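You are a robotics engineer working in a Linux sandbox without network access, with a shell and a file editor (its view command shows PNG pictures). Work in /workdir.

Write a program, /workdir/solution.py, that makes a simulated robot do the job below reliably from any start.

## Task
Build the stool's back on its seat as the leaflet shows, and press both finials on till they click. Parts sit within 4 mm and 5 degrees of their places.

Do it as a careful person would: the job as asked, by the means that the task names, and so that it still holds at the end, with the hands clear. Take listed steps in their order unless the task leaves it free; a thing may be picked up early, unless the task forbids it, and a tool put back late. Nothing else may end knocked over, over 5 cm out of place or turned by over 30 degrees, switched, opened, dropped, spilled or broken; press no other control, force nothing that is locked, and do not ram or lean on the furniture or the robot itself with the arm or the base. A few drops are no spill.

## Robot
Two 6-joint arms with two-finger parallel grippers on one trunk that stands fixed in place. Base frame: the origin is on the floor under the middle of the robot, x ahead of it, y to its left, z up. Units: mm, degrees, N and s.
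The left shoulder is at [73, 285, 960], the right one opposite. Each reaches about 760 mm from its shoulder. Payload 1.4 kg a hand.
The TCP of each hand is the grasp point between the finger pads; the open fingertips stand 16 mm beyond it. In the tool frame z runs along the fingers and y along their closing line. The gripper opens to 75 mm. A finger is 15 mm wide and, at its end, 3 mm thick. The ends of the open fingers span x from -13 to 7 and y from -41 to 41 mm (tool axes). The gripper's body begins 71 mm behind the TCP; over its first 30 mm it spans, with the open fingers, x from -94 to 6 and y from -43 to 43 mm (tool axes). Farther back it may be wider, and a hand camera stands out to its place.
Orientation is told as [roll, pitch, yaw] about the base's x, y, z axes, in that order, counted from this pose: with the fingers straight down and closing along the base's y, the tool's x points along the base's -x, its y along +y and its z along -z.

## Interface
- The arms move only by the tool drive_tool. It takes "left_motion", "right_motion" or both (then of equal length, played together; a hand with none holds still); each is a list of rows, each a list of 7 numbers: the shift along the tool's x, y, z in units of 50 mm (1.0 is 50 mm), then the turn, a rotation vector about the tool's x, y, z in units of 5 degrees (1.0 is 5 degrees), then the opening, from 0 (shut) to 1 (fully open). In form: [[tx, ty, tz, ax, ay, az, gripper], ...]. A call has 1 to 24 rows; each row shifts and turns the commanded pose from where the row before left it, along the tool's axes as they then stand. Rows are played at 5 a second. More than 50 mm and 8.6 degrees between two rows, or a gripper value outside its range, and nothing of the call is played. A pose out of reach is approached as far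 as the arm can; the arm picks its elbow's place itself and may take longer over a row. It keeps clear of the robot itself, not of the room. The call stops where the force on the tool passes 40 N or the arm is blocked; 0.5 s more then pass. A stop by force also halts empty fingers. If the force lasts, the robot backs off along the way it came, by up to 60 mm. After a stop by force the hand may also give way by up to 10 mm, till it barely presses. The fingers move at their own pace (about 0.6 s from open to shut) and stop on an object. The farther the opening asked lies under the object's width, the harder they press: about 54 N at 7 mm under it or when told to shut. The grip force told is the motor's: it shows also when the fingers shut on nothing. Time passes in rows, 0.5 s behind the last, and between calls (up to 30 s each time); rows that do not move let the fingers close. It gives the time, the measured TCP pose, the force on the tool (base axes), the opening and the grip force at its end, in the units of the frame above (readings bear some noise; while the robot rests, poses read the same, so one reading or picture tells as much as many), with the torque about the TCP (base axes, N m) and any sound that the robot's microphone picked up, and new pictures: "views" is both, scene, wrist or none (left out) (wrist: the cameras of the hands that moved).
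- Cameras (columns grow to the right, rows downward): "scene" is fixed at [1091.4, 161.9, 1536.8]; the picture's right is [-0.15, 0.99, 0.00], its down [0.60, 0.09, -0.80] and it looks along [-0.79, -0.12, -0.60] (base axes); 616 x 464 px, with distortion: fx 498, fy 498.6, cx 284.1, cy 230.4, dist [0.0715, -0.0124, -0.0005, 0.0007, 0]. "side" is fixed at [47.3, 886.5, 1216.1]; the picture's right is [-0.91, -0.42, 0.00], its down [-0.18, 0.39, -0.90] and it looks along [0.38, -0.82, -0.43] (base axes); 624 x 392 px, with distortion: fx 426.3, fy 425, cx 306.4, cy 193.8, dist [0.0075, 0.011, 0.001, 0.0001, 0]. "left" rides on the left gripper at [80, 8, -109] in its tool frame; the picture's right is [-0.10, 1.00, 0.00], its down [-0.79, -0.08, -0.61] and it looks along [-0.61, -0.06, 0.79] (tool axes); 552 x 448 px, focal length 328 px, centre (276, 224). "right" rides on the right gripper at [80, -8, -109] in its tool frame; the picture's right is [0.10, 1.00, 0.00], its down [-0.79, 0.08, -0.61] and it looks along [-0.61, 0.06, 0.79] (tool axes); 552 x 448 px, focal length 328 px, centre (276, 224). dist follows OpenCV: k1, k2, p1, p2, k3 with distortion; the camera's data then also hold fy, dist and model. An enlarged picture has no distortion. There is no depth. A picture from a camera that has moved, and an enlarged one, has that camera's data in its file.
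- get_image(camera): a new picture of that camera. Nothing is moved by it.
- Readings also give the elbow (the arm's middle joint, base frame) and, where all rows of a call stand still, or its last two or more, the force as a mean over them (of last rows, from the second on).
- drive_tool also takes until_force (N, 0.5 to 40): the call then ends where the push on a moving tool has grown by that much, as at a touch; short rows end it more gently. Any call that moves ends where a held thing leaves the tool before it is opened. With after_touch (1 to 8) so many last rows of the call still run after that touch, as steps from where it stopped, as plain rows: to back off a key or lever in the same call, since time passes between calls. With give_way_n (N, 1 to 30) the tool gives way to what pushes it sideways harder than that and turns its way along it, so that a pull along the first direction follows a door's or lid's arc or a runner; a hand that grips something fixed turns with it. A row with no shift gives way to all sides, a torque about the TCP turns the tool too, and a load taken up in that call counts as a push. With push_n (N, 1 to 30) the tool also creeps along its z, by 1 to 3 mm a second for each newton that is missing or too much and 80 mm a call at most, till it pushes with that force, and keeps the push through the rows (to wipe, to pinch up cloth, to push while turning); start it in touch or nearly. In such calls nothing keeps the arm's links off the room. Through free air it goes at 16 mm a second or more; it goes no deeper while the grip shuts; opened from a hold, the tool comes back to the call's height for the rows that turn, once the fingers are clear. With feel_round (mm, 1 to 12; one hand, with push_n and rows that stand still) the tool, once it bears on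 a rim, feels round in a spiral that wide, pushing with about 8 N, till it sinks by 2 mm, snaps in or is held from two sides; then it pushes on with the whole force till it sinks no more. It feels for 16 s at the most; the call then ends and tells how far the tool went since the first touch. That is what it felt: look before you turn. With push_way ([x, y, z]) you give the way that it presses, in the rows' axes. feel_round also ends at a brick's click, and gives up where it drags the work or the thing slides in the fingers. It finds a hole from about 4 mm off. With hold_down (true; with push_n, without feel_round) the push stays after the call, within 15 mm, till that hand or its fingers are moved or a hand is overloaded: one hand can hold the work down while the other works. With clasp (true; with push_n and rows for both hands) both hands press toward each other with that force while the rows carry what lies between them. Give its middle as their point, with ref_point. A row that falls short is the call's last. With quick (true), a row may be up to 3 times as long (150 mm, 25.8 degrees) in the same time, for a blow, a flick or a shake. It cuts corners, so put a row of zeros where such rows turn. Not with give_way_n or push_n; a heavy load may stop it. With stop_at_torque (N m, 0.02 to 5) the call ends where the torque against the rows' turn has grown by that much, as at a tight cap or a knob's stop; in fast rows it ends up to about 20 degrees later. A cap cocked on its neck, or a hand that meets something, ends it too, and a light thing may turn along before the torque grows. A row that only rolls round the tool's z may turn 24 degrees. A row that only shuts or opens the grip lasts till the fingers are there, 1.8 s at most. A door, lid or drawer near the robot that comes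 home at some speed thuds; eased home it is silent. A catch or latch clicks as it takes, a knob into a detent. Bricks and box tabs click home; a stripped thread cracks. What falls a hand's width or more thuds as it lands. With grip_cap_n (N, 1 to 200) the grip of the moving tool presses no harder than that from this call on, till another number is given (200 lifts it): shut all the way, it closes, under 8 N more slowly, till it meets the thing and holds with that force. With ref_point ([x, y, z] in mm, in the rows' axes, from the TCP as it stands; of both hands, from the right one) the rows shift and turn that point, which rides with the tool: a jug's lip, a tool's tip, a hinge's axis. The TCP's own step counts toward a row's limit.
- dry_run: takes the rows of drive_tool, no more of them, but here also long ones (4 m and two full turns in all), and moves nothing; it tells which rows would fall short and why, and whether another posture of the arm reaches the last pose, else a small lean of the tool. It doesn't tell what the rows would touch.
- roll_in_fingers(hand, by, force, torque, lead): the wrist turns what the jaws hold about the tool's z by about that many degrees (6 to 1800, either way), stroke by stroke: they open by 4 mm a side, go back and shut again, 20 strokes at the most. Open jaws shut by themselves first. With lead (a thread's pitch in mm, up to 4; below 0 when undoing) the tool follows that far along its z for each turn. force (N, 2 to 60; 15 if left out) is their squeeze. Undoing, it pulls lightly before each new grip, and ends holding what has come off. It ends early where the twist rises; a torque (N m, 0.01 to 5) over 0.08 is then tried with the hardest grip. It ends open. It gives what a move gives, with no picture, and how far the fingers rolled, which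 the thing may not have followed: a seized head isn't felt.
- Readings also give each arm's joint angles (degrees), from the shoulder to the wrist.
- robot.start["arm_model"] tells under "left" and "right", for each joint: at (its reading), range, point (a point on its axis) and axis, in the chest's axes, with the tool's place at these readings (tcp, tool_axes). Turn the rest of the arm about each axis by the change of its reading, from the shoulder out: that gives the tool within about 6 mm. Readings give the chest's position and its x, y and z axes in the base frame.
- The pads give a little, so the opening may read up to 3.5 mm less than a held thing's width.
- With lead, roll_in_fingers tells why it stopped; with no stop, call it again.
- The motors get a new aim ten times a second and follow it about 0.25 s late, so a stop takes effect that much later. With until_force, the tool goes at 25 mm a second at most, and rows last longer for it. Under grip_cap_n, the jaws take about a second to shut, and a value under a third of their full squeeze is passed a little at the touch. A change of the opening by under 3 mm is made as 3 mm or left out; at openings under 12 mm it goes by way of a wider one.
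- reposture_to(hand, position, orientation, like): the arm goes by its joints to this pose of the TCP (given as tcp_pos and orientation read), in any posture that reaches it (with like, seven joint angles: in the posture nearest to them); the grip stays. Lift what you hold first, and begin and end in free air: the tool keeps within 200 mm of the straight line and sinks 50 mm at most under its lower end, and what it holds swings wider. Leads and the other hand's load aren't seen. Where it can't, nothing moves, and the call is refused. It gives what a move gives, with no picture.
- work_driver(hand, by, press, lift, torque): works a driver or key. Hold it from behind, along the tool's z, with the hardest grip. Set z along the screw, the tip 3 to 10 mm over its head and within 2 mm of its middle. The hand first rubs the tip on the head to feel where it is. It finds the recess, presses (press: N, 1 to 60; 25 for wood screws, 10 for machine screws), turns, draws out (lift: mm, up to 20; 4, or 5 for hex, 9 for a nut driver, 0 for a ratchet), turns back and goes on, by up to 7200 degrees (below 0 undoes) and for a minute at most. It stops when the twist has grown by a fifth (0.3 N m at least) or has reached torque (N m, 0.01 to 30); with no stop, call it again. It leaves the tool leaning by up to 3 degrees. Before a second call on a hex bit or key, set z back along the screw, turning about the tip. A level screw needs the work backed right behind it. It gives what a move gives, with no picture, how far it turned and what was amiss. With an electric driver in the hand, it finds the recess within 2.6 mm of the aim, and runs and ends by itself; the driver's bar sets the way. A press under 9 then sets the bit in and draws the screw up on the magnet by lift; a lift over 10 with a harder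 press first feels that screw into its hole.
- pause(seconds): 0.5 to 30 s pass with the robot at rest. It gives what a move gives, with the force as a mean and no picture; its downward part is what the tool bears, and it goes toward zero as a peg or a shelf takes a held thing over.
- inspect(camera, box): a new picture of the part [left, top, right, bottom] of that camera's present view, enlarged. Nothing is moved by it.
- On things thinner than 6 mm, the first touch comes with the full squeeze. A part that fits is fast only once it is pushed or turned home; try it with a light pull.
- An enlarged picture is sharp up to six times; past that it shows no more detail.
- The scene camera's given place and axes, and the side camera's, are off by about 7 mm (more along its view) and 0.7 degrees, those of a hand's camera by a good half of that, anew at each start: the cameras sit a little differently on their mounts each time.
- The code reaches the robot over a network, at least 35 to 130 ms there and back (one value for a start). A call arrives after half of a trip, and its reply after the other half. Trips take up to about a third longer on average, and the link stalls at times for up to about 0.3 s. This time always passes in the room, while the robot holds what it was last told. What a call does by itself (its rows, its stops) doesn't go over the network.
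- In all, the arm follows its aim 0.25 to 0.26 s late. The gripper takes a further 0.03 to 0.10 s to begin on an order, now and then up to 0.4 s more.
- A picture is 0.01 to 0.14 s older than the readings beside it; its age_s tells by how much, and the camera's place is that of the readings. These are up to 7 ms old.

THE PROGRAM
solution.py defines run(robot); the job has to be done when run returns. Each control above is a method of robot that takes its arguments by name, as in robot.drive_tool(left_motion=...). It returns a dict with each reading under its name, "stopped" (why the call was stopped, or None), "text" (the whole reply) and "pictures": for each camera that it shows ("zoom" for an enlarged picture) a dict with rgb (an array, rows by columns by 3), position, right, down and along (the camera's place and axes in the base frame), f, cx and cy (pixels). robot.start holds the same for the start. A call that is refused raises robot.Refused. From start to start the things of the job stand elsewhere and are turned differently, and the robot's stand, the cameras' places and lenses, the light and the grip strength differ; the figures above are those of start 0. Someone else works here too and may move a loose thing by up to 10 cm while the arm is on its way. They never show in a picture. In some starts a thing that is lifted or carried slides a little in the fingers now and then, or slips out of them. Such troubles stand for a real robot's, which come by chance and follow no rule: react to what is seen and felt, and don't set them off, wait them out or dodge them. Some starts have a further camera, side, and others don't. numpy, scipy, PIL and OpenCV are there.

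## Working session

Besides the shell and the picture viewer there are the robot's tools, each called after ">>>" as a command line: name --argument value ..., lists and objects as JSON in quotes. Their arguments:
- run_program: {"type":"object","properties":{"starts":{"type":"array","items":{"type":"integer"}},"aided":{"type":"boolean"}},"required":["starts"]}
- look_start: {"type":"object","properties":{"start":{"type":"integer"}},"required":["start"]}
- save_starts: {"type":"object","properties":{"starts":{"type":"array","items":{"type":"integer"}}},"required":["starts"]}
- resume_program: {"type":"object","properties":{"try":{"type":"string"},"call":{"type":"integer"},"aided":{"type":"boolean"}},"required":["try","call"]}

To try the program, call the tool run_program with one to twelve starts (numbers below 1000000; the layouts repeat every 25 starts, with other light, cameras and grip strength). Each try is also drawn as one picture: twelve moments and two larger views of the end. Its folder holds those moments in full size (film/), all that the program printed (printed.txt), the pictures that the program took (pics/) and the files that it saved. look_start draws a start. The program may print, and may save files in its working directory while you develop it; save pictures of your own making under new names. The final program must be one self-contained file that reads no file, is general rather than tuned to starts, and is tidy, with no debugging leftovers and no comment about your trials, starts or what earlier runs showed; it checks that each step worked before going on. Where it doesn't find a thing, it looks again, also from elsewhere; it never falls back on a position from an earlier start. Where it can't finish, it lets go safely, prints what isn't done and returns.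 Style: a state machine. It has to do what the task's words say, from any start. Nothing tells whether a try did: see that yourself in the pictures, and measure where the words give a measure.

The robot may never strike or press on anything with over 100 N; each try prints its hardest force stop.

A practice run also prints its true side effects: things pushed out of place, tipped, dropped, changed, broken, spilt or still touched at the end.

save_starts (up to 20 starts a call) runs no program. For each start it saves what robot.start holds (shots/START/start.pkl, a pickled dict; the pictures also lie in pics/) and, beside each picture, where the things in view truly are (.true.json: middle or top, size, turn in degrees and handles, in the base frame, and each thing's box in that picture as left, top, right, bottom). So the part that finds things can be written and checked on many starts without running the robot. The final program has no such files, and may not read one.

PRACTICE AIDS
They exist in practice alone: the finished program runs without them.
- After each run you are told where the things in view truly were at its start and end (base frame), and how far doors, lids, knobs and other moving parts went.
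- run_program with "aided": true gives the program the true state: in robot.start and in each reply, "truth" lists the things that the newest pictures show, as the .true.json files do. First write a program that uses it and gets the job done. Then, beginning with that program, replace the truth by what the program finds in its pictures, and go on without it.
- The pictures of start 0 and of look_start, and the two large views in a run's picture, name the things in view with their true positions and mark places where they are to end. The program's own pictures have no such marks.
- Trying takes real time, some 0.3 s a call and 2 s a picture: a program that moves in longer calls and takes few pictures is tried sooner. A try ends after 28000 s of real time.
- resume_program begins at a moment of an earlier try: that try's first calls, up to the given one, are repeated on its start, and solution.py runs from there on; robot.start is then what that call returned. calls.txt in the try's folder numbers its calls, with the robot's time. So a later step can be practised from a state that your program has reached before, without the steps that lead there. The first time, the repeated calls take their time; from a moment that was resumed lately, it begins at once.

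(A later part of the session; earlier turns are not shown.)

```bash
cd /workdir && cat src/f_job.py | head -420
```

```text
# ----------------------------------------------------------------------------------- state machine

SEARCH_SPOTS = [(x, y) for x in (-100, 70, 230) for y in (-450, -220, 0, 330) if x < 200 or y < 100]
SEARCH_TURNS = (0, 35, -35, 15)
SEARCH_ROUND = len(SEARCH_SPOTS) + 1
ASIDE = (0, 20, -20)  # after a setback, the next look is from another side
CLICK = "snap"


class Job:
    """Each state is a method that returns the next state; a Trouble leads to recover."""

    def __init__(self, robot):
        self.bench = Bench(robot)
        self.space, self.planner = self.bench.space, Planner(self.bench.space)
        self.views, self.loose, self.placed = [], [], {}
        self.piece_count, self.rack_places, self.early = 0, [], []
        self.piece = self.move = self.in_hand = self.target = None
        self.lost_at, self.searches = ARC_MIDDLE, Counter()
        self.setbacks, self.anchor = 0, self.find_seat  # the anchor is the state at which work begins anew

    def run(self, state):
        while state is not None:
            try:
                state = state()
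            except (Trouble, self.bench.robot.Refused) as trouble:
                print(trouble)
                self.setbacks += 1
                state = self.recover if self.setbacks < 12 else self.give_up

    # ---- what is known

    @property
    def open_goals(self):
        """The goals that may be worked on now: the next one, or both finials."""
        goals = [goal for goal in GOALS if goal not in self.placed]
        return goals if goals and goals[0].part is FINIAL else goals[:1]

    @property
    def missing(self):
        """The kind of part to search for, if any: one that is needed now, or that was not searched for yet."""
        known = Counter(piece.part for piece in self.loose)
        for part, count in Counter(goal.part for goal in GOALS if goal not in self.placed).items():
            needed = part is self.open_goals[0].part and not known[part]
            if known[part] < count and (needed or self.searches[part] < SEARCH_ROUND):
                return part
        return None

    def note(self, piece, pose):
        piece.pose = pose
        self.space.things[piece.name] = moved_balls(pose, piece.part.balls)

    def add(self, part, pose):
        self.piece_count += 1
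        piece = Piece(f"{part.name} no. {self.piece_count}", part, pose)
        self.loose.append(piece)
        self.note(piece, pose)
        return piece

    def forget(self, piece):
        self.loose.remove(piece)
        self.space.things.pop(piece.name, None)
        if not piece.guessed:
            self.lost_at, self.searches[piece.part] = at(piece.pose, piece.part.middle), 0

    def book(self, piece, goal):
        self.space.things.pop(piece.name, None)
        piece.name = goal.name
        self.note(piece, goal.pose)
        self.loose.remove(piece)
        self.placed[goal], self.setbacks = piece, 0

    def is_new(self, part, pose, ignore=None):
        """Whether no known piece is in this place."""
        others = [balls for name, balls in self.space.things.items() if name != ignore]
        return np.median(ball_distance(apply(pose, part.balls[:, :3]), others)) > 4

    # ---- states: getting to know the bench

    def find_seat(self):
        self.views, self.anchor = [self.bench.find_seat()], self.learn
        return self.learn

    def learn(self):
        for arm in self.bench.arms:
            if not arm.learnt:
                self.bench.park(self.bench.other(arm))
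                self.views += self.bench.learn_arm(arm)
        self.anchor = self.survey
        return self.survey

    def survey(self):
        for part, pose in self.bench.survey(self.views):
            self.add(part, pose).fresh = True
            self.rack_places.append(pose)
        for part, count, views in ((RAIL, 1, self.views[-7:]), (FINIAL, 2, self.views)):
            for pose, _ in find_lying(part, views, *WORK_AREA):
                if count and self.is_new(part, pose):
                    self.add(part, pose)
                    count -= 1
        del self.space.boxes["unseen left"], self.space.boxes["unseen right"]
        self.views, self.anchor = [], self.choose
        self.early = [piece for piece in self.loose if piece.part is FINIAL and self.planner.gets_shut_in(piece)]
        return self.choose

    def choose(self):
        """Picks the next piece and its move."""
        if not self.open_goals:
            return self.finish
        if self.missing:
            return self.search
        self.early = [piece for piece in self.early if piece in self.loose]
        goals = FINIAL_GOALS if self.early else self.open_goals
        pieces = self.early[:1] or [piece for piece in self.loose if piece.part is goals[0].part]
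        pieces = [piece for piece in pieces if not piece.racked][:1] or pieces
        fresh = [piece for piece in pieces if piece.fresh]
        if not fresh:
            self.piece = pieces[0]
            return self.look
        if goals[0].part is not FINIAL and goals[0].holds(fresh[0].pose):
            self.book(fresh[0], goals[0])
            return self.choose
        self.move = self.planner.plan(fresh, goals)
        if self.move is None:
            self.early = []
            for piece in pieces:
                piece.fresh = False
            self.loose.append(self.loose.pop(self.loose.index(pieces[0])))
            raise Trouble(f"no way was found to move a {goals[0].part.name}")
        self.piece = self.move.piece
        return self.take

    def look(self):
        """Looks closely at a loose piece, which may have been moved."""
        piece, part = self.piece, self.piece.part
        middle, points = at(piece.pose, part.middle), apply(piece.pose, part.balls[:, :3] + 6 * UP)
        elevation, distance, turn = {FINIAL: (58, 250, 30), RAIL: (58, 420, 20)}.get(part, (52, 330, 25))
        turns = np.add([-turn, turn], ASIDE[self.setbacks % 3])
        views = [self.bench.look_down(middle, turn, elevation, distance, see=points, ignore=[piece.name]) for turn in turns]
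        views = [view for view in views if view]
        pose, quality = settle(part, views, piece.pose) if views else (piece.pose, 0)
        if quality < CERTAIN:
            others = [pair for pair in find_lying(part, views, middle[:2] - 170, middle[:2] + 170)
                      if self.is_new(part, pair[0], piece.name)]
            pose, quality = max([(pose, quality)] + others, key=lambda pair: pair[1])
        if quality < SURE:
            self.forget(piece)
            if piece.guessed:
                return self.choose
            raise Trouble(f"the {part.name} is not where it was")
        piece.fresh, piece.guessed = norm(at(pose, part.middle) - middle) < 45, False
        self.note(piece, pose)
        return self.choose

    def search(self):
        """Looks over the bench for a missing piece, place by place, and from another side each time."""
        part = self.missing
        rounds, number = divmod(self.searches[part], SEARCH_ROUND)
        if rounds == len(SEARCH_TURNS):
            print(f"a {part.name} was not found")
            return self.give_up
        self.searches[part] += 1
        spots = [self.lost_at[:2]] + sorted(SEARCH_SPOTS, key=lambda spot: norm(spot - self.lost_at[:2]))
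        view = self.bench.look_down(np.r_[spots[number], TABLE], SEARCH_TURNS[rounds], 62, 430)
        found = find_lying(part, [view], *WORK_AREA) if view else []
        if view and part in (SPINDLE, POST):
            upright = self.rack_places + [goal.pose for goal in PEG_GOALS]
            found += [settle(part, [view], pose, 10) for pose in upright
                      if self.is_new(part, pose) and share_shown(part, view, pose) > 0.5]
        found = [pair for pair in found if pair[1] > (SURE + CERTAIN) / 2 and self.is_new(part, pair[0])]
        if not found:
            return self.choose
        self.piece = self.add(part, max(found, key=lambda pair: pair[1])[0])
        self.piece.guessed = True
        return self.look

    # ---- the piece in the hand

    def hold(self, in_hand):
        self.in_hand, arm, part = in_hand, self.move.arm, self.piece.part
        arm.load, arm.weight = (np.zeros((0, 4)), 0) if in_hand is None else (moved_balls(in_hand, part.balls), part.weight)

    @property
    def held_pose(self):
        return self.move.arm.pose_at(self.move.arm.joints) @ self.in_hand

    @property
    def height(self):
        """How far the held piece is above its target."""
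        return (at(self.held_pose, self.piece.part.middle) - at(self.target, self.piece.part.middle))[2]

    def hand_for(self, rise):
        """The hand's pose that holds the piece at this height over its target."""
        return frame(rise * UP) @ self.target @ inverse(self.in_hand)

    def carry(self, poses, rise):
        """Takes the held piece to rise above the first of these poses at which the hand can put it down."""
        arm = self.move.arm
        for pose in poses:
            cost, hand = self.planner.rate(arm, self.piece, [pose], inverse(self.in_hand)[None], rise)
            if np.isfinite(cost[0, 0]):
                self.target = hand[0, 0] @ self.in_hand
                return self.bench.travel(arm, self.hand_for(rise))
        raise Trouble(f"the {self.piece.part.name} cannot be put there as it is held")

    def stops(self):
        """Poses in which to put the held piece down: as planned, as it rests best, and tilted as it is held."""
        part = self.piece.part
        as_held = frame(axes=self.held_pose[:3, :3]) @ frame(-part.middle)
        balls = moved_balls(as_held, part.balls)
        poses = [] if self.move.stop is None else [self.move.stop]
        for lying in (part.lying, frame((balls[:, 3] - balls[:, 2]).max() * UP) @ as_held):
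            stops, costs = self.planner.stops(self.piece, lying)
            poses += list(stops[np.argsort(costs)])
        return poses

    def measure(self, doubt):
        """Finds how the held piece sits in the hand; it may have slid."""
        arm, part = self.move.arm, self.piece.part
        if arm.empty:
            raise Trouble(f"the {part.name} has slipped out")
        views, about = self.both_views(self.held_pose), frame(place(arm.pose)) @ spun(bearing(arm.pose[:3, 1]) - 90)
        spread = np.array([1.5, 1.2, 1.5, 0.5, 3 if part is FINIAL else 1, 0 if part.turned else 0.6])
        pose, quality = fit(part.leading, views, self.held_pose, spread * [doubt, 1, doubt, 1.5, doubt, 1.5], about)
        if quality < (SURE + CERTAIN) / 2 or doubt > 1:
            slid = fit(part.leading, views, self.held_pose, spread * [6, 1.5, 6, 3, 8, 3], about, 28)
            pose, quality = slid if slid[1] > quality + 0.03 else (pose, quality)
        if quality < (SURE if part is FINIAL else PLAIN):
            raise Trouble(f"the held {part.name} is not seen")
        self.hold(inverse(arm.pose_at(arm.joints)) @ pose)
        joints = arm.solve(self.hand_for(0))
        if room(joints) < 2 or self.space.clearance(arm, joints, ignore=["left", "right"], laden=False) < -2:
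            self.move.failures += 2
            raise Trouble(f"the {part.name} has turned in the fingers")

    def let_go(self):
        arm, piece = self.move.arm, self.piece
        arm.grip(piece.part.width + SPARE)
        self.hold(None)
        self.note(piece, self.target)
        arm.back_off()

    def last_look(self):
        """Where the hand's camera sees the piece; pegs in the rack are first placed by all of them together."""
        piece, part, pose = self.piece, self.piece.part, self.piece.pose
        group = [each for each in self.loose if each.racked] if piece.racked else [piece]
        view = self.bench.picture(self.move.arm, ignore=[each.name for each in group])
        spread = {FINIAL: [5, 5, 1.5, 0, 0, 0], RAIL: [5, 5, 1.5, 0.4, 0.4, 1.5]}.get(part, [5, 5, 1.5, 0.5, 0.5, 2.5])
        if piece.racked:
            pose = fit(joined(group), [view], np.eye(4), [6, 6, 2.5, 0.3, 0.3, 0.7], frame(at(pose, part.middle)))[0] @ pose
            spread = [0.8, 0.8, 0.3, 0.4, 0.4, 0]
        pose, quality = fit(part, [view], pose, spread)
        if quality < (PLAIN if piece.racked else SURE):
            raise Trouble(f"the {part.name} is not seen in front of the hand")
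        return pose

    def post_observer(self):
        """Sets the other hand's camera where it sees the piece meet its mate from the side."""
        arm, goal = self.move.arm, self.move.goal
        observer, marks = self.bench.other(arm), apply(goal.pose, goal.marks) + goal.entry * UP
        middle, observer.opening = marks.mean(0), FULL_OPENING
        behind = bearing(place(arm.pose @ arm.lens()) - middle)
        azimuth = min(behind + 75, behind - 75, key=lambda side: abs(wrap(side - bearing(observer.foot - middle))))
        azimuth += ASIDE[self.move.failures % 3]
        see = (marks[:, None] + np.outer([1, 8, 20, 35], UP)).reshape(-1, 3)
        wishes = [(middle + 40 * heading(0), bearing(observer.foot - middle), 28, 430)] if goal is RAIL_GOAL else []
        wishes += [(middle + 25 * UP, azimuth, 22, 290), (middle + 25 * UP, bearing(observer.foot - middle), 30, 330)]
        ahead = arm.solve(np.array([self.hand_for(0), self.hand_for(0) @ frame([0, 0, -BACK_OFF])]))
        arm.ahead = ahead[room(ahead) > 0]
        try:
            if not any(self.bench.go_look(observer, *wish, above=13, see=see) for wish in wishes):
                raise Trouble("the other camera finds no place to watch from")
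        finally:
            arm.ahead = ahead[:0]

    def both_views(self, pose):
        """Views of the piece near this pose by both hands, each tied to what the piece is to meet."""
        arm, piece, goal, ties = self.move.arm, self.piece, self.move.goal, self.move.ties
        marks, balls = apply(goal.pose, goal.marks) + goal.entry * UP, moved_balls(pose, piece.part.balls)
        around = np.vstack([marks - (60 if goal.mates else 20) * UP, balls[:, :3]])
        views = [self.bench.picture(arm, ignore=[piece.name]), self.bench.picture(self.bench.other(arm), around, [piece.name])]
        if goal.mates:
            for view in views:
                tie_to_mates(view, goal.mates, frame(marks.mean(0)), balls)
            return views
        for view in views:
            if ties:
                view.jitter, view.correction = ties[view.arm]
            else:
                register(view, [each.hole for each in PEG_GOALS if each not in self.placed], least=1)
            if self.in_hand is not None:
                tie_to_hole(view, goal.hole)
        if not ties:  # the hole may not be in the hand's own view yet
            tie_in_height(*views, piece.part.leading, pose)
        ties.update({view.arm: (view.jitter, view.correction) for view in views})
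        return views

    # ---- states: moving a piece

    def take(self):
        piece, part, arm, hand = self.piece, self.piece.part, self.move.arm, self.move.hand
        arm.opening, piece.fresh = part.width + SPARE, False
        arm.shunned.append(hand)
        self.bench.travel(arm, hand @ frame([0, 0, -BACK_OFF]))
        hand = self.last_look() @ inverse(piece.pose) @ hand
        arm.glide_to(hand @ frame([0, 0, -12]), 16)
        arm.approach(hand, -12 * hand[:3, 2], 1.8, slack=0 if part is FINIAL else 0.7)
        if norm(place(arm.pose) - place(hand)) > (4.5 if part is FINIAL else 9):
            raise Trouble(f"the hand does not get to the {part.name}")
        arm.grip(0)
        if not -5.5 < arm.width - part.width < (11 if part is FINIAL else 3):
            raise Trouble(f"the {part.name} was not gripped")
        off = inverse(arm.pose_at(arm.joints)) @ hand
        self.hold(frame(place(off) * [1, 0, 1], turn_of(off) * [0, 1, 0]) @ inverse(self.move.grasp))
        del self.space.things[piece.name], arm.shunned[-1]
        for _ in range(4):
            arm.rise(LIFT)
            if self.space.gap(moved_balls(self.held_pose, part.balls)) > 5:
                break
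        return self.line_up if self.move.stop is None else self.set_down

    def set_down(self):
        """Puts the piece down at a stop, to take it anew."""
        arm, piece = self.move.arm, self.piece
        self.carry(self.stops(), 30)
        for rise in (4, 1, -2):
            arm.glide_to(self.hand_for(rise), 6, grip_cap_n=6 if piece.part.turned else 200)
            if self.height > rise + 1.5:
                break
        arm.shift(0.5 * UP, 4)  # a strained arm would spring aside when the fingers open
        self.let_go()
        self.early = [other for other in self.early if other is not piece]
        self.loose.insert(0, self.loose.pop(self.loose.index(piece)))
        return self.choose

    def line_up(self):
        """Brings the piece over its place and lines it up with both cameras."""
        arm, goal = self.move.arm, self.move.goal
        self.carry([goal.pose], goal.entry + 25)
        self.post_observer()
        self.move.ties.clear()
        self.measure(2.5)
        for attempt in range(8):
            arm.approach(self.hand_for(goal.entry + 6), 18 * UP, 0.75 * goal.tolerance, apply(self.in_hand, goal.marks), 0.7)
            if self.height > goal.entry + 15:
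                break
            self.measure(1)
            misses = apply(self.held_pose, goal.marks) - apply(goal.pose, goal.marks)
            if (norm(misses[:, :2]).max() < goal.tolerance * (1 + attempt / 5) and self.height > goal.entry
                    and lean(self.held_pose) < (6 if goal.part is FINIAL else 2)):
                return self.lower
        raise Trouble(f"the {goal.name} cannot be lined up")

    def lower(self):
        """Lowers the piece into its place; the hand stays high or goes aside if it has missed."""
        arm, goal = self.move.arm, self.move.goal
        for _ in range(2):
            arm.sink(self.hand_for(0), 1.5, grip_cap_n=goal.part.light_grip)
            depth, aside = goal.entry - self.height, norm((place(arm.pose) - place(self.hand_for(0)))[:2])
            if depth > max(0.35 * goal.entry, goal.entry - 14) and aside < 0.45 * depth:
                return self.press if goal.part is FINIAL else self.check
            if depth < 0.4 * goal.entry:
                break
            arm.glide_to(self.hand_for(self.height), 4)  # it has caught half-way
        arm.grip(0)
        arm.glide_to(self.hand_for(goal.entry + 25), 6)
        raise Trouble(f"the {goal.name} does not go in")

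    def press(self):
        """Pushes the finial down, harder and harder, till it clicks."""
        arm = self.move.arm
        rest, arm.heard = arm.joints, ""
        with suppress(Trouble):
            for force in range(10, 35, 4):
                if CLICK not in arm.heard:
                    arm.lean_on(rest, force)
        with suppress(Trouble):
            arm.lean_on(rest, 0)
        if CLICK not in arm.heard:
            raise Trouble("the finial does not click")
        self.book(self.piece, self.move.goal)
        self.let_go()
        return self.choose

    def check(self):
        """Lets go and makes sure that the piece sits in its place."""
        piece, goal = self.piece, self.move.goal
        self.let_go()
        spread = [1.5, 1.5, 5, 1.5, 1.5, 0 if piece.part.turned else 0.7]
        pose, quality = fit(piece.part, self.both_views(self.target), self.target, spread, frame(at(goal.pose, goal.marks.mean(0))))
        if quality < PLAIN or not goal.holds(pose):
            self.note(piece, pose)
            raise Trouble(f"the {goal.name} does not sit right")
        self.book(piece, goal)
        return self.choose

    # ---- states: setbacks and the end

    def recover(self):
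        """Brings the hands into free air. A held piece gets two more tries, then it is put down; a lost one is searched for."""
        reply = self.bench.robot.pause(seconds=1.0)
        for arm in self.bench.arms:
            arm.read(reply)
        if self.in_hand is not None and self.move.arm.empty:
            self.piece.pose = self.held_pose
            self.forget(self.piece)
            self.hold(None)
        if self.in_hand is not None:
            self.move.failures += 1
            self.move.arm.grip(0)
            if self.space.clearance(self.move.arm, self.move.arm.joints) < 15:
                with suppress(Trouble):
                    self.move.arm.rise(LIFT)
            return self.line_up if self.move.stop is None and self.move.failures < 3 else self.set_down
        for arm in self.bench.arms:
            if self.space.clearance(arm, arm.joints) < 15 or arm.opening == 0:
                arm.grip(max(arm.opening, min(arm.width + SPARE, FULL_OPENING)))
                with suppress(Trouble):
```

```bash
cd /workdir && sed -n 420,460p src/f_job.py; cat src/c_parts.py
```

```text
                with suppress(Trouble):
                    arm.back_off()
        return self.anchor

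    def give_up(self):
        print("not done:", ", ".join(goal.name for goal in GOALS if goal not in self.placed))
        if self.in_hand is not None:
            with suppress(Trouble, self.bench.robot.Refused):
                self.set_down()
        if self.in_hand is not None:
            self.target = self.held_pose
            with suppress(Trouble, self.bench.robot.Refused):
                balls = moved_balls(self.target, self.piece.part.balls)
                self.move.arm.shift((self.space.ground(balls[:, :3]) + balls[:, 3] - balls[:, 2]).max() * UP, 6)
            with suppress(Trouble, self.bench.robot.Refused):
                self.let_go()
        return self.finish

    def finish(self):
        for arm in self.bench.arms:
            with suppress(Trouble, self.bench.robot.Refused):
                self.bench.park(arm)
        return None


def run(robot):
    job = Job(robot)
    job.run(job.find_seat)


# ------------------------------------------------------------------------------------------- parts

class Part:
    """A kind of part. Its shape is points on its edges, each with the normals of the two faces that meet there."""

    def __init__(self, name, tint, edges, balls):
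        self.name, self.tint, self.edges, self.balls = name, tint, np.array(edges, float), np.array(balls, float)
        self.middle = self.balls[:, :3].mean(0)
        self.turned, self.width, self.weight = False, 0.0, 0.0
        self.leading = self                   # the piece of its shape by which it is lined up
        self.light_grip = 200                 # the grip in which it is lowered into place
        self.lying = np.eye(4)                # its pose when it lies on a top with its middle over the origin
        self.probes = np.zeros((0, 7))        # centre, radius and direction of slices, for a quick search
        self.grasps = np.zeros((0, 4, 4))     # tool poses in the part's frame
        self.grasp_costs, self.last_grasp_costs = np.zeros(0), np.zeros(0)

    def outline(self, eye):
        """The edge points on the outline as seen from eye (in the part's frame), and their outward normals."""
        points, *faces = np.moveaxis(self.edges, 1, 0)
        first, second = ((normals * (eye - points)).sum(1) for normals in faces)
        normals = faces[0] * abs(second)[:, None] + faces[1] * abs(first)[:, None]
        points, normals = points[first * second < 0], unit(normals[first * second < 0])
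        if self is FINIAL:  # its collar may be in line with its ball
            free = norm(np.cross(self.middle - points, unit(eye - points))) > 13.8
            points, normals = points[free], normals[free]
        return points, normals

    def tint_at(self, pose):
        """A peg that lies shines, as a finial does."""
        return "glossy" if self.turned and lean(pose) > 35 else self.tint

    def lay(self, pitch, height):
        turned = frame(turn=[0, pitch, 0])
        self.lying = frame(-at(turned, self.middle) * [1, 1, 0] + height * UP) @ turned

    def allow(self, grasps, costs, last_costs):
        """Keeps the grasps in which the part is clear of the palm and the camera."""
        body = moved_balls(grasps, hand_balls(self.width)[2 * len(FINGER_SHAPE):])
        clear = (ball_distance(body[..., :3], [self.balls]) - body[..., 3]).min(-1) > 0
        self.grasps, self.grasp_costs, self.last_grasp_costs = grasps[clear], costs[clear], last_costs[clear]

    def twins(self, pose, rolls=(0,)):
        """The poses that look the same as this one and are worth trying for a grasp."""
        if not self.turned:
            return pose[None]
        if not 35 < lean(pose) < 145:
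            return pose @ spun(np.arange(0, 360, 7.5))
        return pose @ spun(bearing(pose[2, :3]) + np.add.outer([0, 180], rolls).ravel())


def combinations(*choices):
    return [grid.ravel() for grid in np.meshgrid(*choices)]


def turned_part(name, profile, spacing):
    """A part turned on a lathe, from its heights and radii; the origin is the middle of its lower end."""
    profile = np.array(profile, float)
    corners = np.vstack([[0, 0], profile, [profile[-1, 0], 0]])
    faces = unit(np.diff(corners, axis=0)) * [1, -1]

    def normal(face, angle):
        return face[0] * heading(angle) + face[1] * UP

    edges = []
    for start, end, face in zip(corners[:-1], corners[1:], faces):
        count = round(norm(end - start) / spacing) * (face[0] > 0.3)
        for height, radius in start + np.outer((np.arange(count) + 0.5) / max(count, 1), end - start):
            edges += [(radius * heading(a) + height * UP, normal(face, a - 5), normal(face, a + 5))
                      for a in np.arange(0, 360, 10)]
    for (height, radius), below, above in zip(profile, faces[:-1], faces[1:]):
        if below[0] * above[1] > below[1] * above[0]:
            edges += [(radius * heading(a) + height * UP, normal(below, a), normal(above, a))
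                      for a in np.linspace(0, 360, int(2 * np.pi * radius / 1.5), endpoint=False)]
    widest = profile[:, 1].max()
    heights = np.linspace(profile[0, 1], profile[-1, 0] - profile[-1, 1], int(profile[-1, 0] / widest) + 1)
    balls = [[0, 0, height, np.interp(height + np.array([-4, 0, 4]), *profile.T).max()] for height in heights]
    part = Part(name, "pale", edges, balls)
    part.turned = True
    return part


def make_peg(name, profile, width, belly, tilt):
    """It is set in with the fingers at its belly, raised by tilt or more, so that its top clears the palm."""
    part = turned_part(name, profile, 4.5)
    part.leading = Part(name, part.tint, part.edges[part.edges[:, 0, 2] < belly + 18], part.balls)
    part.width, part.light_grip = width, 4
    part.lay(90, width / 2)
    part.probes = np.array([np.r_[ball, way * UP] for ball in part.balls[::2] for way in (1, -1)])
    heights, depths, tilts = combinations([belly, belly + 30], [0, 9], np.r_[-86:87:4, 96:140:10, -136:-90:10])
    costs = (heights > belly) * 3.0 + depths / 4 + (abs(tilts) > 90) * 2.0
    part.allow(hand_pose(np.outer(heights, UP), 0, tilts) @ frame(np.outer(-depths, UP)), costs,
               np.where((tilts >= tilt) & (tilts < 80) & (heights == belly), ((tilts - tilt - 4) / 7) ** 2, np.inf))
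    return part


def make_finial():
    ball = [(22 - 15 * np.cos(angle), 15 * np.sin(angle)) for angle in np.radians(np.arange(40, 175, 12))]
    part = turned_part("finial", [(0, 11), (4, 11), (8, 8.5)] + ball, 3.0)
    part.tint = "glossy"
    part.width, part.middle, part.balls = 30.0, 22 * UP, np.array([[0, 0, 22, 15], [0, 0, 7, 10.0]])
    part.lay(79, 10.8)
    part.probes = np.array([np.r_[part.balls[0], way] for way in np.vstack([heading(np.arange(0, 360, 45)), UP, -UP])])
    across, last = np.arange(-180, 180, 5), np.arange(0, 41, 5)
    styles = np.array([(tilt, 4) for tilt in (-34, -24, -10, 5, 20, 35, 45, 48, 51)]
                      + [(51, 7), (43, 9), (46, 9), (49, 9), (44, 12), (46, 12)])
    yaws, numbers = combinations(np.arange(0, 360, 12), range(len(styles)))
    tilts, depths = styles[numbers].T
    askew = inverse(part.lying) @ hand_pose(15 * UP, yaws, tilts) @ frame(np.outer(-depths, UP))
    part.allow(np.vstack([hand_pose(part.middle, 0, np.r_[last, across]) @ frame(-4 * UP), askew]),
               np.r_[0 * last, 0 * across, depths / 2 + 8 * np.sin(np.radians(yaws)) ** 2],
               np.r_[((last - 10) / 12) ** 2, np.full(len(across) + len(yaws), np.inf)])
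    return part


def make_rail(inner=117.0, outer=147.0, span=75.0, height=32.0):
    """The origin is the middle of its arc, level with its underside."""
    edges, levels = [], np.arange(2, height, 4)
    for radius, out in ((inner, -1), (outer, 1)):
        for a in np.linspace(-span, span, 51):
            edges += [(radius * heading(a) + z * UP, out * heading(a), up * UP) for z, up in ((0, -1), (height, 1))]
            edges += [(radius * heading(a) + z * UP, out * heading(a - 1.5), out * heading(a + 1.5))
                      for z in levels if out > 0]
    for a in (-span, span):
        end = heading(a + np.sign(a) * 90)
        edges += [(radius * heading(a) + z * UP, end, up * UP)
                  for radius in np.arange(inner + 2, outer, 3) for z, up in ((0, -1), (height, 1))]
        edges += [(radius * heading(a) + z * UP, end, out * heading(a))
                  for radius, out in ((inner, -1), (outer, 1)) for z in np.arange(1.5, height, 3)]
    angles = np.linspace(6 - span, span - 6, 19)
    part = Part("rail", "brown", edges, np.c_[132 * heading(angles) + height / 2 * UP, np.full(19, 18.0)])
    part.width, part.middle, part.weight = outer - inner, np.array([88.6, 0, height / 2]), 2.0
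    part.lay(0, 0)
    ends = [np.r_[ball[:3], 16, way * unit(ball[:3] * [1, 1, 0])] for ball in part.balls[[0, -1]] for way in (1, -1)]
    sides = [np.r_[ball[:3], 20, heading(a + way)] for ball, a in zip(part.balls, angles) for way in (90, -90)]
    part.probes = np.array(2 * ends + sides + 2 * ends)
    angles, ways, tilts = combinations(np.arange(-50, 51, 5), [90, -90], np.arange(-20, 46, 5))
    part.allow(hand_pose(132 * heading(angles) + 20 * UP, angles + ways, tilts), (angles / 25) ** 2,
               (tilts / 40) ** 2 + (15 - tilts).clip(0))  # it is lined up best with the fingers raised
    return part


def joined(pieces):
    """Pegs in their places, as one shape."""
    edges = [each.part.edges @ each.pose[:3, :3].T + np.outer([1, 0, 0], place(each.pose)) for each in pieces]
    return Part("group", "pale", np.vstack(edges), np.vstack([moved_balls(each.pose, each.part.balls) for each in pieces]))


SPINDLE = make_peg("spindle", [(0, 6), (24, 6), (52, 8.5), (68, 8.5), (144, 5), (158, 5), (164, 2.75)], 17, 64, 50)
POST = make_peg("post", [(0, 8), (20, 8), (20, 12), (36, 12), (42.5, 9.5), (59, 12), (88, 12), (134, 9.5), (142, 13),
                         (150, 13), (150, 8), (180, 8), (183, 6.5), (183, 5), (191, 5), (194, 3.5)], 24, 68, 59)
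FINIAL, RAIL = make_finial(), make_rail()
PIN = turned_part("pin", [(0, 8), (3, 6.5), (3, 5), (11, 5), (14, 3.5)], 1.0)  # what the rail leaves free of a post
WORK_AREA = np.array([[-230.0, -610], [350, 600]])
RACK_TOP, RACK_FLOOR, RACK_RIM = -3.0, -23.0, 25.0
PLAIN, SURE, CERTAIN = 0.35, 0.55, 0.8  # shares of its outline at which a part counts as seen


def edge_scores(view, part, poses, points, normals, reach):
    """How well the picture shows an edge of this part at each point, for each pose; and where it is too dark."""
    local = (inverse(view.camera) @ poses).astype(np.float32)
    spots = apply(local, points.astype(np.float32))
    turned = normals.astype(np.float32) @ local[:, :3, :3].transpose(0, 2, 1)
    tangents = spots[..., :2] / np.maximum(spots[..., 2:], 1)
    pixels, outward = tangents * view.focal + view.centre, unit(turned[..., :2] - tangents * turned[..., 2:])
    deep, inner, outer, far = (view.sample(view.layer(part.tint_at(poses[0])), pixels + way * outward)
                               for way in (-reach - 1.5, -reach, reach, reach + 1.5))
    step = np.log((inner[..., :3] + 12) / (outer[..., :3] + 12))
    mean = step.mean(-1, keepdims=True)
    contrast = np.sqrt(0.3 * mean[..., 0] ** 2 + 1.5 * ((step - mean) ** 2).sum(-1))
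    fading = np.clip((deep[..., 3] - far[..., 3]) / 0.3, -1, 1)
    scores = np.minimum(deep[..., 3] / 0.3, 1) * (0.7 * contrast / (contrast + 0.15) + 0.3 * fading)
    dark = (deep[..., 0] < 45) & (deep[..., 3] < 0.15)
    return np.where(dark, 0.25, scores), dark


def fit(part, views, pose, spread, about=None, rounds=20):
    """The pose near this one whose outline the views show best, and the share of the outline that they show.

    spread is the doubt in shift and turn along the axes of the frame about.
    """
    about = frame(at(pose, part.middle)) if about is None else about
    spread = np.array(spread, float)

    def posed(changes):
        return about @ frame(changes[:, :3] * spread[:3], changes[:, 3:] * spread[3:]) @ inverse(about) @ pose

    def outlines(best):
        for view in views:
            points, normals = part.outline(place(inverse(best) @ view.camera))
            shown = view.shows(apply(best, points))
            if shown.sum() > 5:
                yield view, points[shown], normals[shown]

    def ranked(changes, shown, reach):
        poses, worth = posed(changes), -0.25 * (changes ** 2).sum(1)
        for view, points, normals in shown:
            worth += edge_scores(view, part, poses, points, normals, reach)[0].sum(1)
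        return changes[np.argsort(-worth)]

    trials = np.vstack([np.zeros(6), 1.2 * CHANCE.normal(size=(60 * rounds, 6))]) * (spread > 0)
    lines = (np.eye(6)[spread > 0, None] * np.linspace(-1, 1, 17)[:, None] ** 3).reshape(-1, 6) * 2
    for number, reach in enumerate(np.geomspace(3.5, 1.0, rounds)):
        if number % 4 == 0:
            shown = list(outlines(posed(trials[:1])[0]))
        elite = ranked(trials, shown, reach)[:max(12, 40 - 2 * number)]
        a, b, c = elite[CHANCE.integers(len(elite), size=(3, 110))]
        noise = CHANCE.normal(size=a.shape) * (CHANCE.random(a.shape) < 0.35) * 0.6 * 0.85 ** number * (spread > 0)
        trials = np.vstack([elite, a + CHANCE.uniform(0, 0.9, (len(a), 1)) * (b - c) + noise]
                           + [elite[0] + lines] * (number % 3 == 1))
    best = posed(trials[:4].mean(0)[None])
    results = [edge_scores(view, part, best, points, normals, 1.5) for view, points, normals in outlines(best[0])]
    good = sum((scores > 0.38).sum() for scores, _ in results)
    return best[0], good / (sum((1 - 0.7 * dark).sum() for _, dark in results) + 5)


def tie_to_mates(view, mates, about, screen):
    """Corrects a view by the shapes that stand in place, one after the other; the balls screen hide some of them."""
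    view.screens.append(screen + [0, 0, 0, 3])
    for mate, spread in mates:
        found, quality = fit(mate, [view], np.eye(4), spread, about)
        if quality > PLAIN:
            view.correction = inverse(found) @ view.correction
    view.screens.pop()


def tie_in_height(view, better, part, pose):
    """Corrects a view so that it shows a part at the same height as a better one does."""
    (own, own_quality), (true, quality) = (fit(part, [each], pose, [2.5, 2.5, 5, 1.5, 1.5, 0]) for each in (view, better))
    if min(own_quality, quality) > SURE:
        view.correction = frame((place(true) - place(own)) * UP) @ view.correction


def peaks(image, least, apart):
    """The local maxima of an image that reach least, highest first."""
    tops = np.argwhere((image >= least) & (image == cv2.dilate(image, np.ones((apart, apart)))))
    return [tuple(top) for top in tops[np.argsort(-image[tuple(tops.T)])]]


def find_pegs(views, low, high):
    """The spindles and posts that stand in the rack between two corners, as part and pose."""
    columns = []
    for height in np.arange(12, 130, 13):
        plans = [view.plan(view.layer("pale"), low, high, height, 2.0) for view in views]
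        pale = [np.where(plan[..., 0] < 40, 0.5, np.minimum(plan[..., 3] / 0.6, 1)) for plan, _ in plans]
        columns.append(np.prod(np.array(pale) + 0.05, 0) ** (1.5 / len(views)))
    standing, points = cv2.GaussianBlur(np.mean(columns, 0).astype(np.float32), (0, 0), 1.5), plans[0][1]
    feet = [frame(np.r_[points[spot][:2], RACK_FLOOR]) for spot in peaks(standing, 0.5, 19)[:14]]
    pegs = []
    for part, count, least in ((POST, 2, SURE), (SPINDLE, 6, PLAIN)):
        fits = [fit(part, views, foot, [3, 3, 1, 0.8, 0.8, 0], rounds=10) for foot in feet]
        best = [k for k in np.argsort([-quality for _, quality in fits])[:count] if fits[k][1] > least]
        pegs += [(part, frame(np.r_[at(fits[k][0], part.middle)[:2], RACK_FLOOR])) for k in best]
        feet = [foot for k, foot in enumerate(feet) if k not in best]
    return pegs


def find_red_blocks(views, low, high, step=3.0):
    """The corners of the red things on the table (the rack and the seat's stops), the largest first."""
    votes = []
    for view in views:
        (red, points), (pale, _) = (view.plan(view.layer(tint), low, high, -9.0, step) for tint in ("red", "pale"))
        votes.append(np.where((red[..., 3] < 0.5) & ((red[..., 0] < 75) | (pale[..., 3] > 0.5)), 0, 2 * red[..., 3] - 1))
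    red = cv2.GaussianBlur(np.sum(votes, 0).astype(np.float32), (0, 0), 1.0) > 0.4
    _, _, stats, _ = cv2.connectedComponentsWithStats(cv2.morphologyEx(red.astype(np.uint8), cv2.MORPH_OPEN, np.ones((3, 3))))
    return [(points[top, left, :2], points[top + rows - 1, left + columns - 1, :2])
            for left, top, columns, rows, area in sorted(stats[1:], key=lambda row: -row[4]) if area * step ** 2 > 300]


def share_shown(part, view, pose):
    if not view.frames(at(pose, part.middle)[None])[0]:
        return 0.0
    return view.shows(apply(pose, part.outline(place(inverse(pose) @ view.camera))[0][::3])).mean()


def likely_poses(part, view, low, high):
    """Poses in which the part might lie on a top between two corners, and how well their slices match the view."""
    step = 8.0 if part is RAIL else 4.0
    x, y = combinations(np.arange(low[0], high[0], step), np.arange(low[1], high[1], step))
    spots = np.c_[x, y, 0 * x]
    spots[:, 2] = view.space.ground(spots)
    turns = spun(np.arange(0, 360, 360 if part is FINIAL else 8)) @ part.lying
    eye, (red, _, _, likeness) = place(view.camera), cv2.split(view.layer(part.tint_at(part.lying)))
    if part.turned:
        likeness *= np.clip(4 * (red / (cv2.blur(red, (61, 61)) + 1) - 0.7), 0, 1)
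    for ball in [ball for name, balls in view.space.things.items() if name not in view.ignore for ball in balls]:
        if view.frames(ball[None, :3])[0]:
            radius = (ball[3] + 5) * view.focal / norm(ball[:3] - eye) + 2
            cv2.circle(likeness, view.pixels(ball[None, :3])[0].astype(int).tolist(), int(radius), 0, -1)
    core = apply(turns, part.probes[[len(part.probes) // 2], :3])[:, 0]
    likely = np.nonzero(view.sample(likeness, view.pixels(spots + core[:, None])) > 0.3)
    poses, scores = frame(spots[likely[1]]) @ turns[likely[0]], []
    for some in np.array_split(poses, len(poses) // 2000 + 1):
        centres = apply(some, part.probes[:, :3])
        across = unit(np.cross(part.probes[:, 4:] @ some[:, :3, :3].transpose(0, 2, 1), centres - eye))
        inner, outer = (view.sample(likeness, view.pixels(centres + across * reach[:, None]))
                        for reach in (0.5 * part.probes[:, 3], part.probes[:, 3] + 5))
        scores.append(np.minimum(inner - outer, 0.5).mean(1))
    scores = np.concatenate(scores)
    poses, scores = poses[scores > 0.05], scores[scores > 0.05]
    free = view.space.gap(moved_balls(poses, part.balls), view.ignore) > -8
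    return poses[free], scores[free]


def find_lying(part, views, low, high):
    """Poses in which the views agree that this part lies on a top, with their quality, the best first."""
    tables = [likely_poses(part, view, low, high) for view in views]
    middles = [at(poses, part.middle) for poses, _ in tables]
    guesses = []
    for (poses, scores), own in zip(tables, middles):
        left = scores.copy()
        for _ in range(5):
            if left.max(initial=0) < 0.15:
                break
            pose, middle = poses[left.argmax()], own[left.argmax()]
            left[norm(own - middle) < 25] = 0
            opinions = [(others[norm(theirs - middle) < 14].max(initial=0), norm(place(view.camera) - middle), view)
                        for view, (_, others), theirs in zip(views, tables, middles) if share_shown(part, view, pose) > 0.7]
            if opinions:
                support = sum(score for score, _, _ in opinions) / (len(opinions) + 0.3)
                guesses.append((support, pose, max(opinions, key=lambda opinion: opinion[0] - opinion[1] / 2000)[2]))
    found = []
    for support, pose, view in sorted(guesses, key=lambda guess: -guess[0]):
        if support > 0.12 and len(found) < 4 and all(norm(at(pose, part.middle) - at(other, part.middle)) > 25 for other, _ in found):
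            found.append(settle(part, [view], pose, rounds=10))
    return sorted((pair for pair in found if pair[1] > SURE), key=lambda pair: -pair[1])


def settle(part, views, pose, rounds=20):
    """Fits a part that rests near this pose. It has no quality off the bench, mostly hidden or inside another thing."""
    pose, quality = fit_resting(part, views, pose, rounds)
    middle, balls, view = at(pose, part.middle)[:2], moved_balls(pose, part.balls), views[0]
    others = [thing for name, thing in view.space.things.items() if name not in view.ignore and part.turned]
    return pose, quality * ((WORK_AREA[0] < middle).all() and (middle < WORK_AREA[1]).all()
                            and max(share_shown(part, view, pose) for view in views) > 0.5
                            and (ball_distance(balls[:, :3], others) - balls[:, 3]).min() > -7)


def fit_resting(part, views, pose, rounds):
    """A peg may lie either way round; with two views, a peg or the rail may also lean on something."""
    middle, leaning = at(pose, part.middle), len(views) > 1
    about = frame(middle) @ spun(bearing(pose[:3, 2]))
    if part is FINIAL:
        return fit_finial(views, pose, rounds)
    if part is RAIL:
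        level, quality = fit(part, views, pose, [6, 6, 1, 0.3, 0.3, 7], frame(place(pose)), rounds + 4)
        if quality > 0.88 or not leaning:
            return level, quality
        tilted = fit(part, views, level, [8, 8, 12, 8, 8, 5], rounds=rounds + 12)
        return tilted if tilted[1] > quality + 0.05 else (level, quality)
    if lean(pose) < 35:
        return fit(part, views, pose, [3, 3, 2, 1, 1, 0], rounds=rounds)
    return max((fit(part, views, about @ spun(yaw) @ inverse(about) @ pose, [8, 4, 2 + 6 * leaning, 0, 1.5 + 5 * leaning, 5],
                    about, rounds) for yaw in (0, 180)), key=lambda trial: trial[1])


POSTURES = np.concatenate([spun(np.linspace(0, 360, int(30 * np.sin(np.radians(tilt))) + 1, endpoint=False))
                           @ frame(turn=[0, tilt, 0]) for tilt in np.r_[0, np.linspace(79, 180, 8)]])


def match_postures(view, middle):
    """How well the view shows a finial in each of the POSTURES near middle, and where its ball then is."""
    cut = Cutout(view, middle, 28, 16, 1.0)
    shown = view.shows(cut.points[::3, ::3].reshape(-1, 3)).reshape(len(cut.points[::3]), -1).astype(np.float32)
    telling = cv2.resize(shown, cut.red.shape) * np.clip((cut.red - 30) / 25, 0, 1)
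    wood, light = np.clip((cut.likeness - 0.58) / 0.2, -1, 1) * telling - 0.15, np.log(cut.red + 12)

    def shape(pose, *rings):
        return cut.shape((np.vstack(rings) - FINIAL.middle) @ pose[:3, :3].T)

    def mean_light(pose, *rings):
        mask = shape(pose, *rings)
        return under(mask / mask.sum(), light)

    ball, scores, middles = np.clip(15.3 - np.hypot(*np.mgrid[-28:29, -28:29]), 0, 1), [], []
    for pose in POSTURES:
        match = under(np.maximum(ball, shape(pose, ring(0, 10.5), ring(4, 10.5), ring(11, 8.5))), wood)
        facing = pose[:3, 2] @ cut.axes[:, 2] - 0.2
        if facing > 0:  # then its bore shows, darker than all sides of its underside
            sides = [mean_light(pose, ring(0, 7, arc), ring(0, 9, arc)) for arc in np.add.outer([0, 90, 180, 270], [-25, 0, 25])]
            match += 80 * facing * np.clip((np.min(sides, 0) - mean_light(pose, ring(0, 3.5))) / 0.2 - 0.5, -1, 1)
        scores.append(match.max())
        middles.append(middle + cut.shifts.reshape(-1, 3)[match.argmax()])
    return np.array(scores), np.array(middles)


def fit_finial(views, pose, rounds):
    """A finial stands or lies, and may rarely rest on its ball; it may have rolled since it had this pose."""
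    middle, tilts = at(pose, FINIAL.middle), lean(POSTURES)
    views = [view for view in views if share_shown(FINIAL, view, pose) > 0.6] or views
    matches = [match_postures(view, middle) for view in views]
    best = np.argmax(sum(scores for scores, _ in matches) - 25 * (tilts > 80))
    height = middle[2] + 7 * (int(tilts[best] < 35) - int(lean(pose) < 35))
    fits = []
    for view, (_, middles) in zip(views, matches):
        sight = middles[best] - place(view.camera)
        spot = middles[best] + sight * (height - middles[best, 2]) / sight[2]
        fits.append(fit(FINIAL, [view], frame(spot) @ POSTURES[best] @ frame(-FINIAL.middle), [1.2, 1.2, 0, 0, 0, 3], rounds=rounds))
    return max(fits, key=lambda pair: pair[1])[0], np.mean([quality for _, quality in fits])
```

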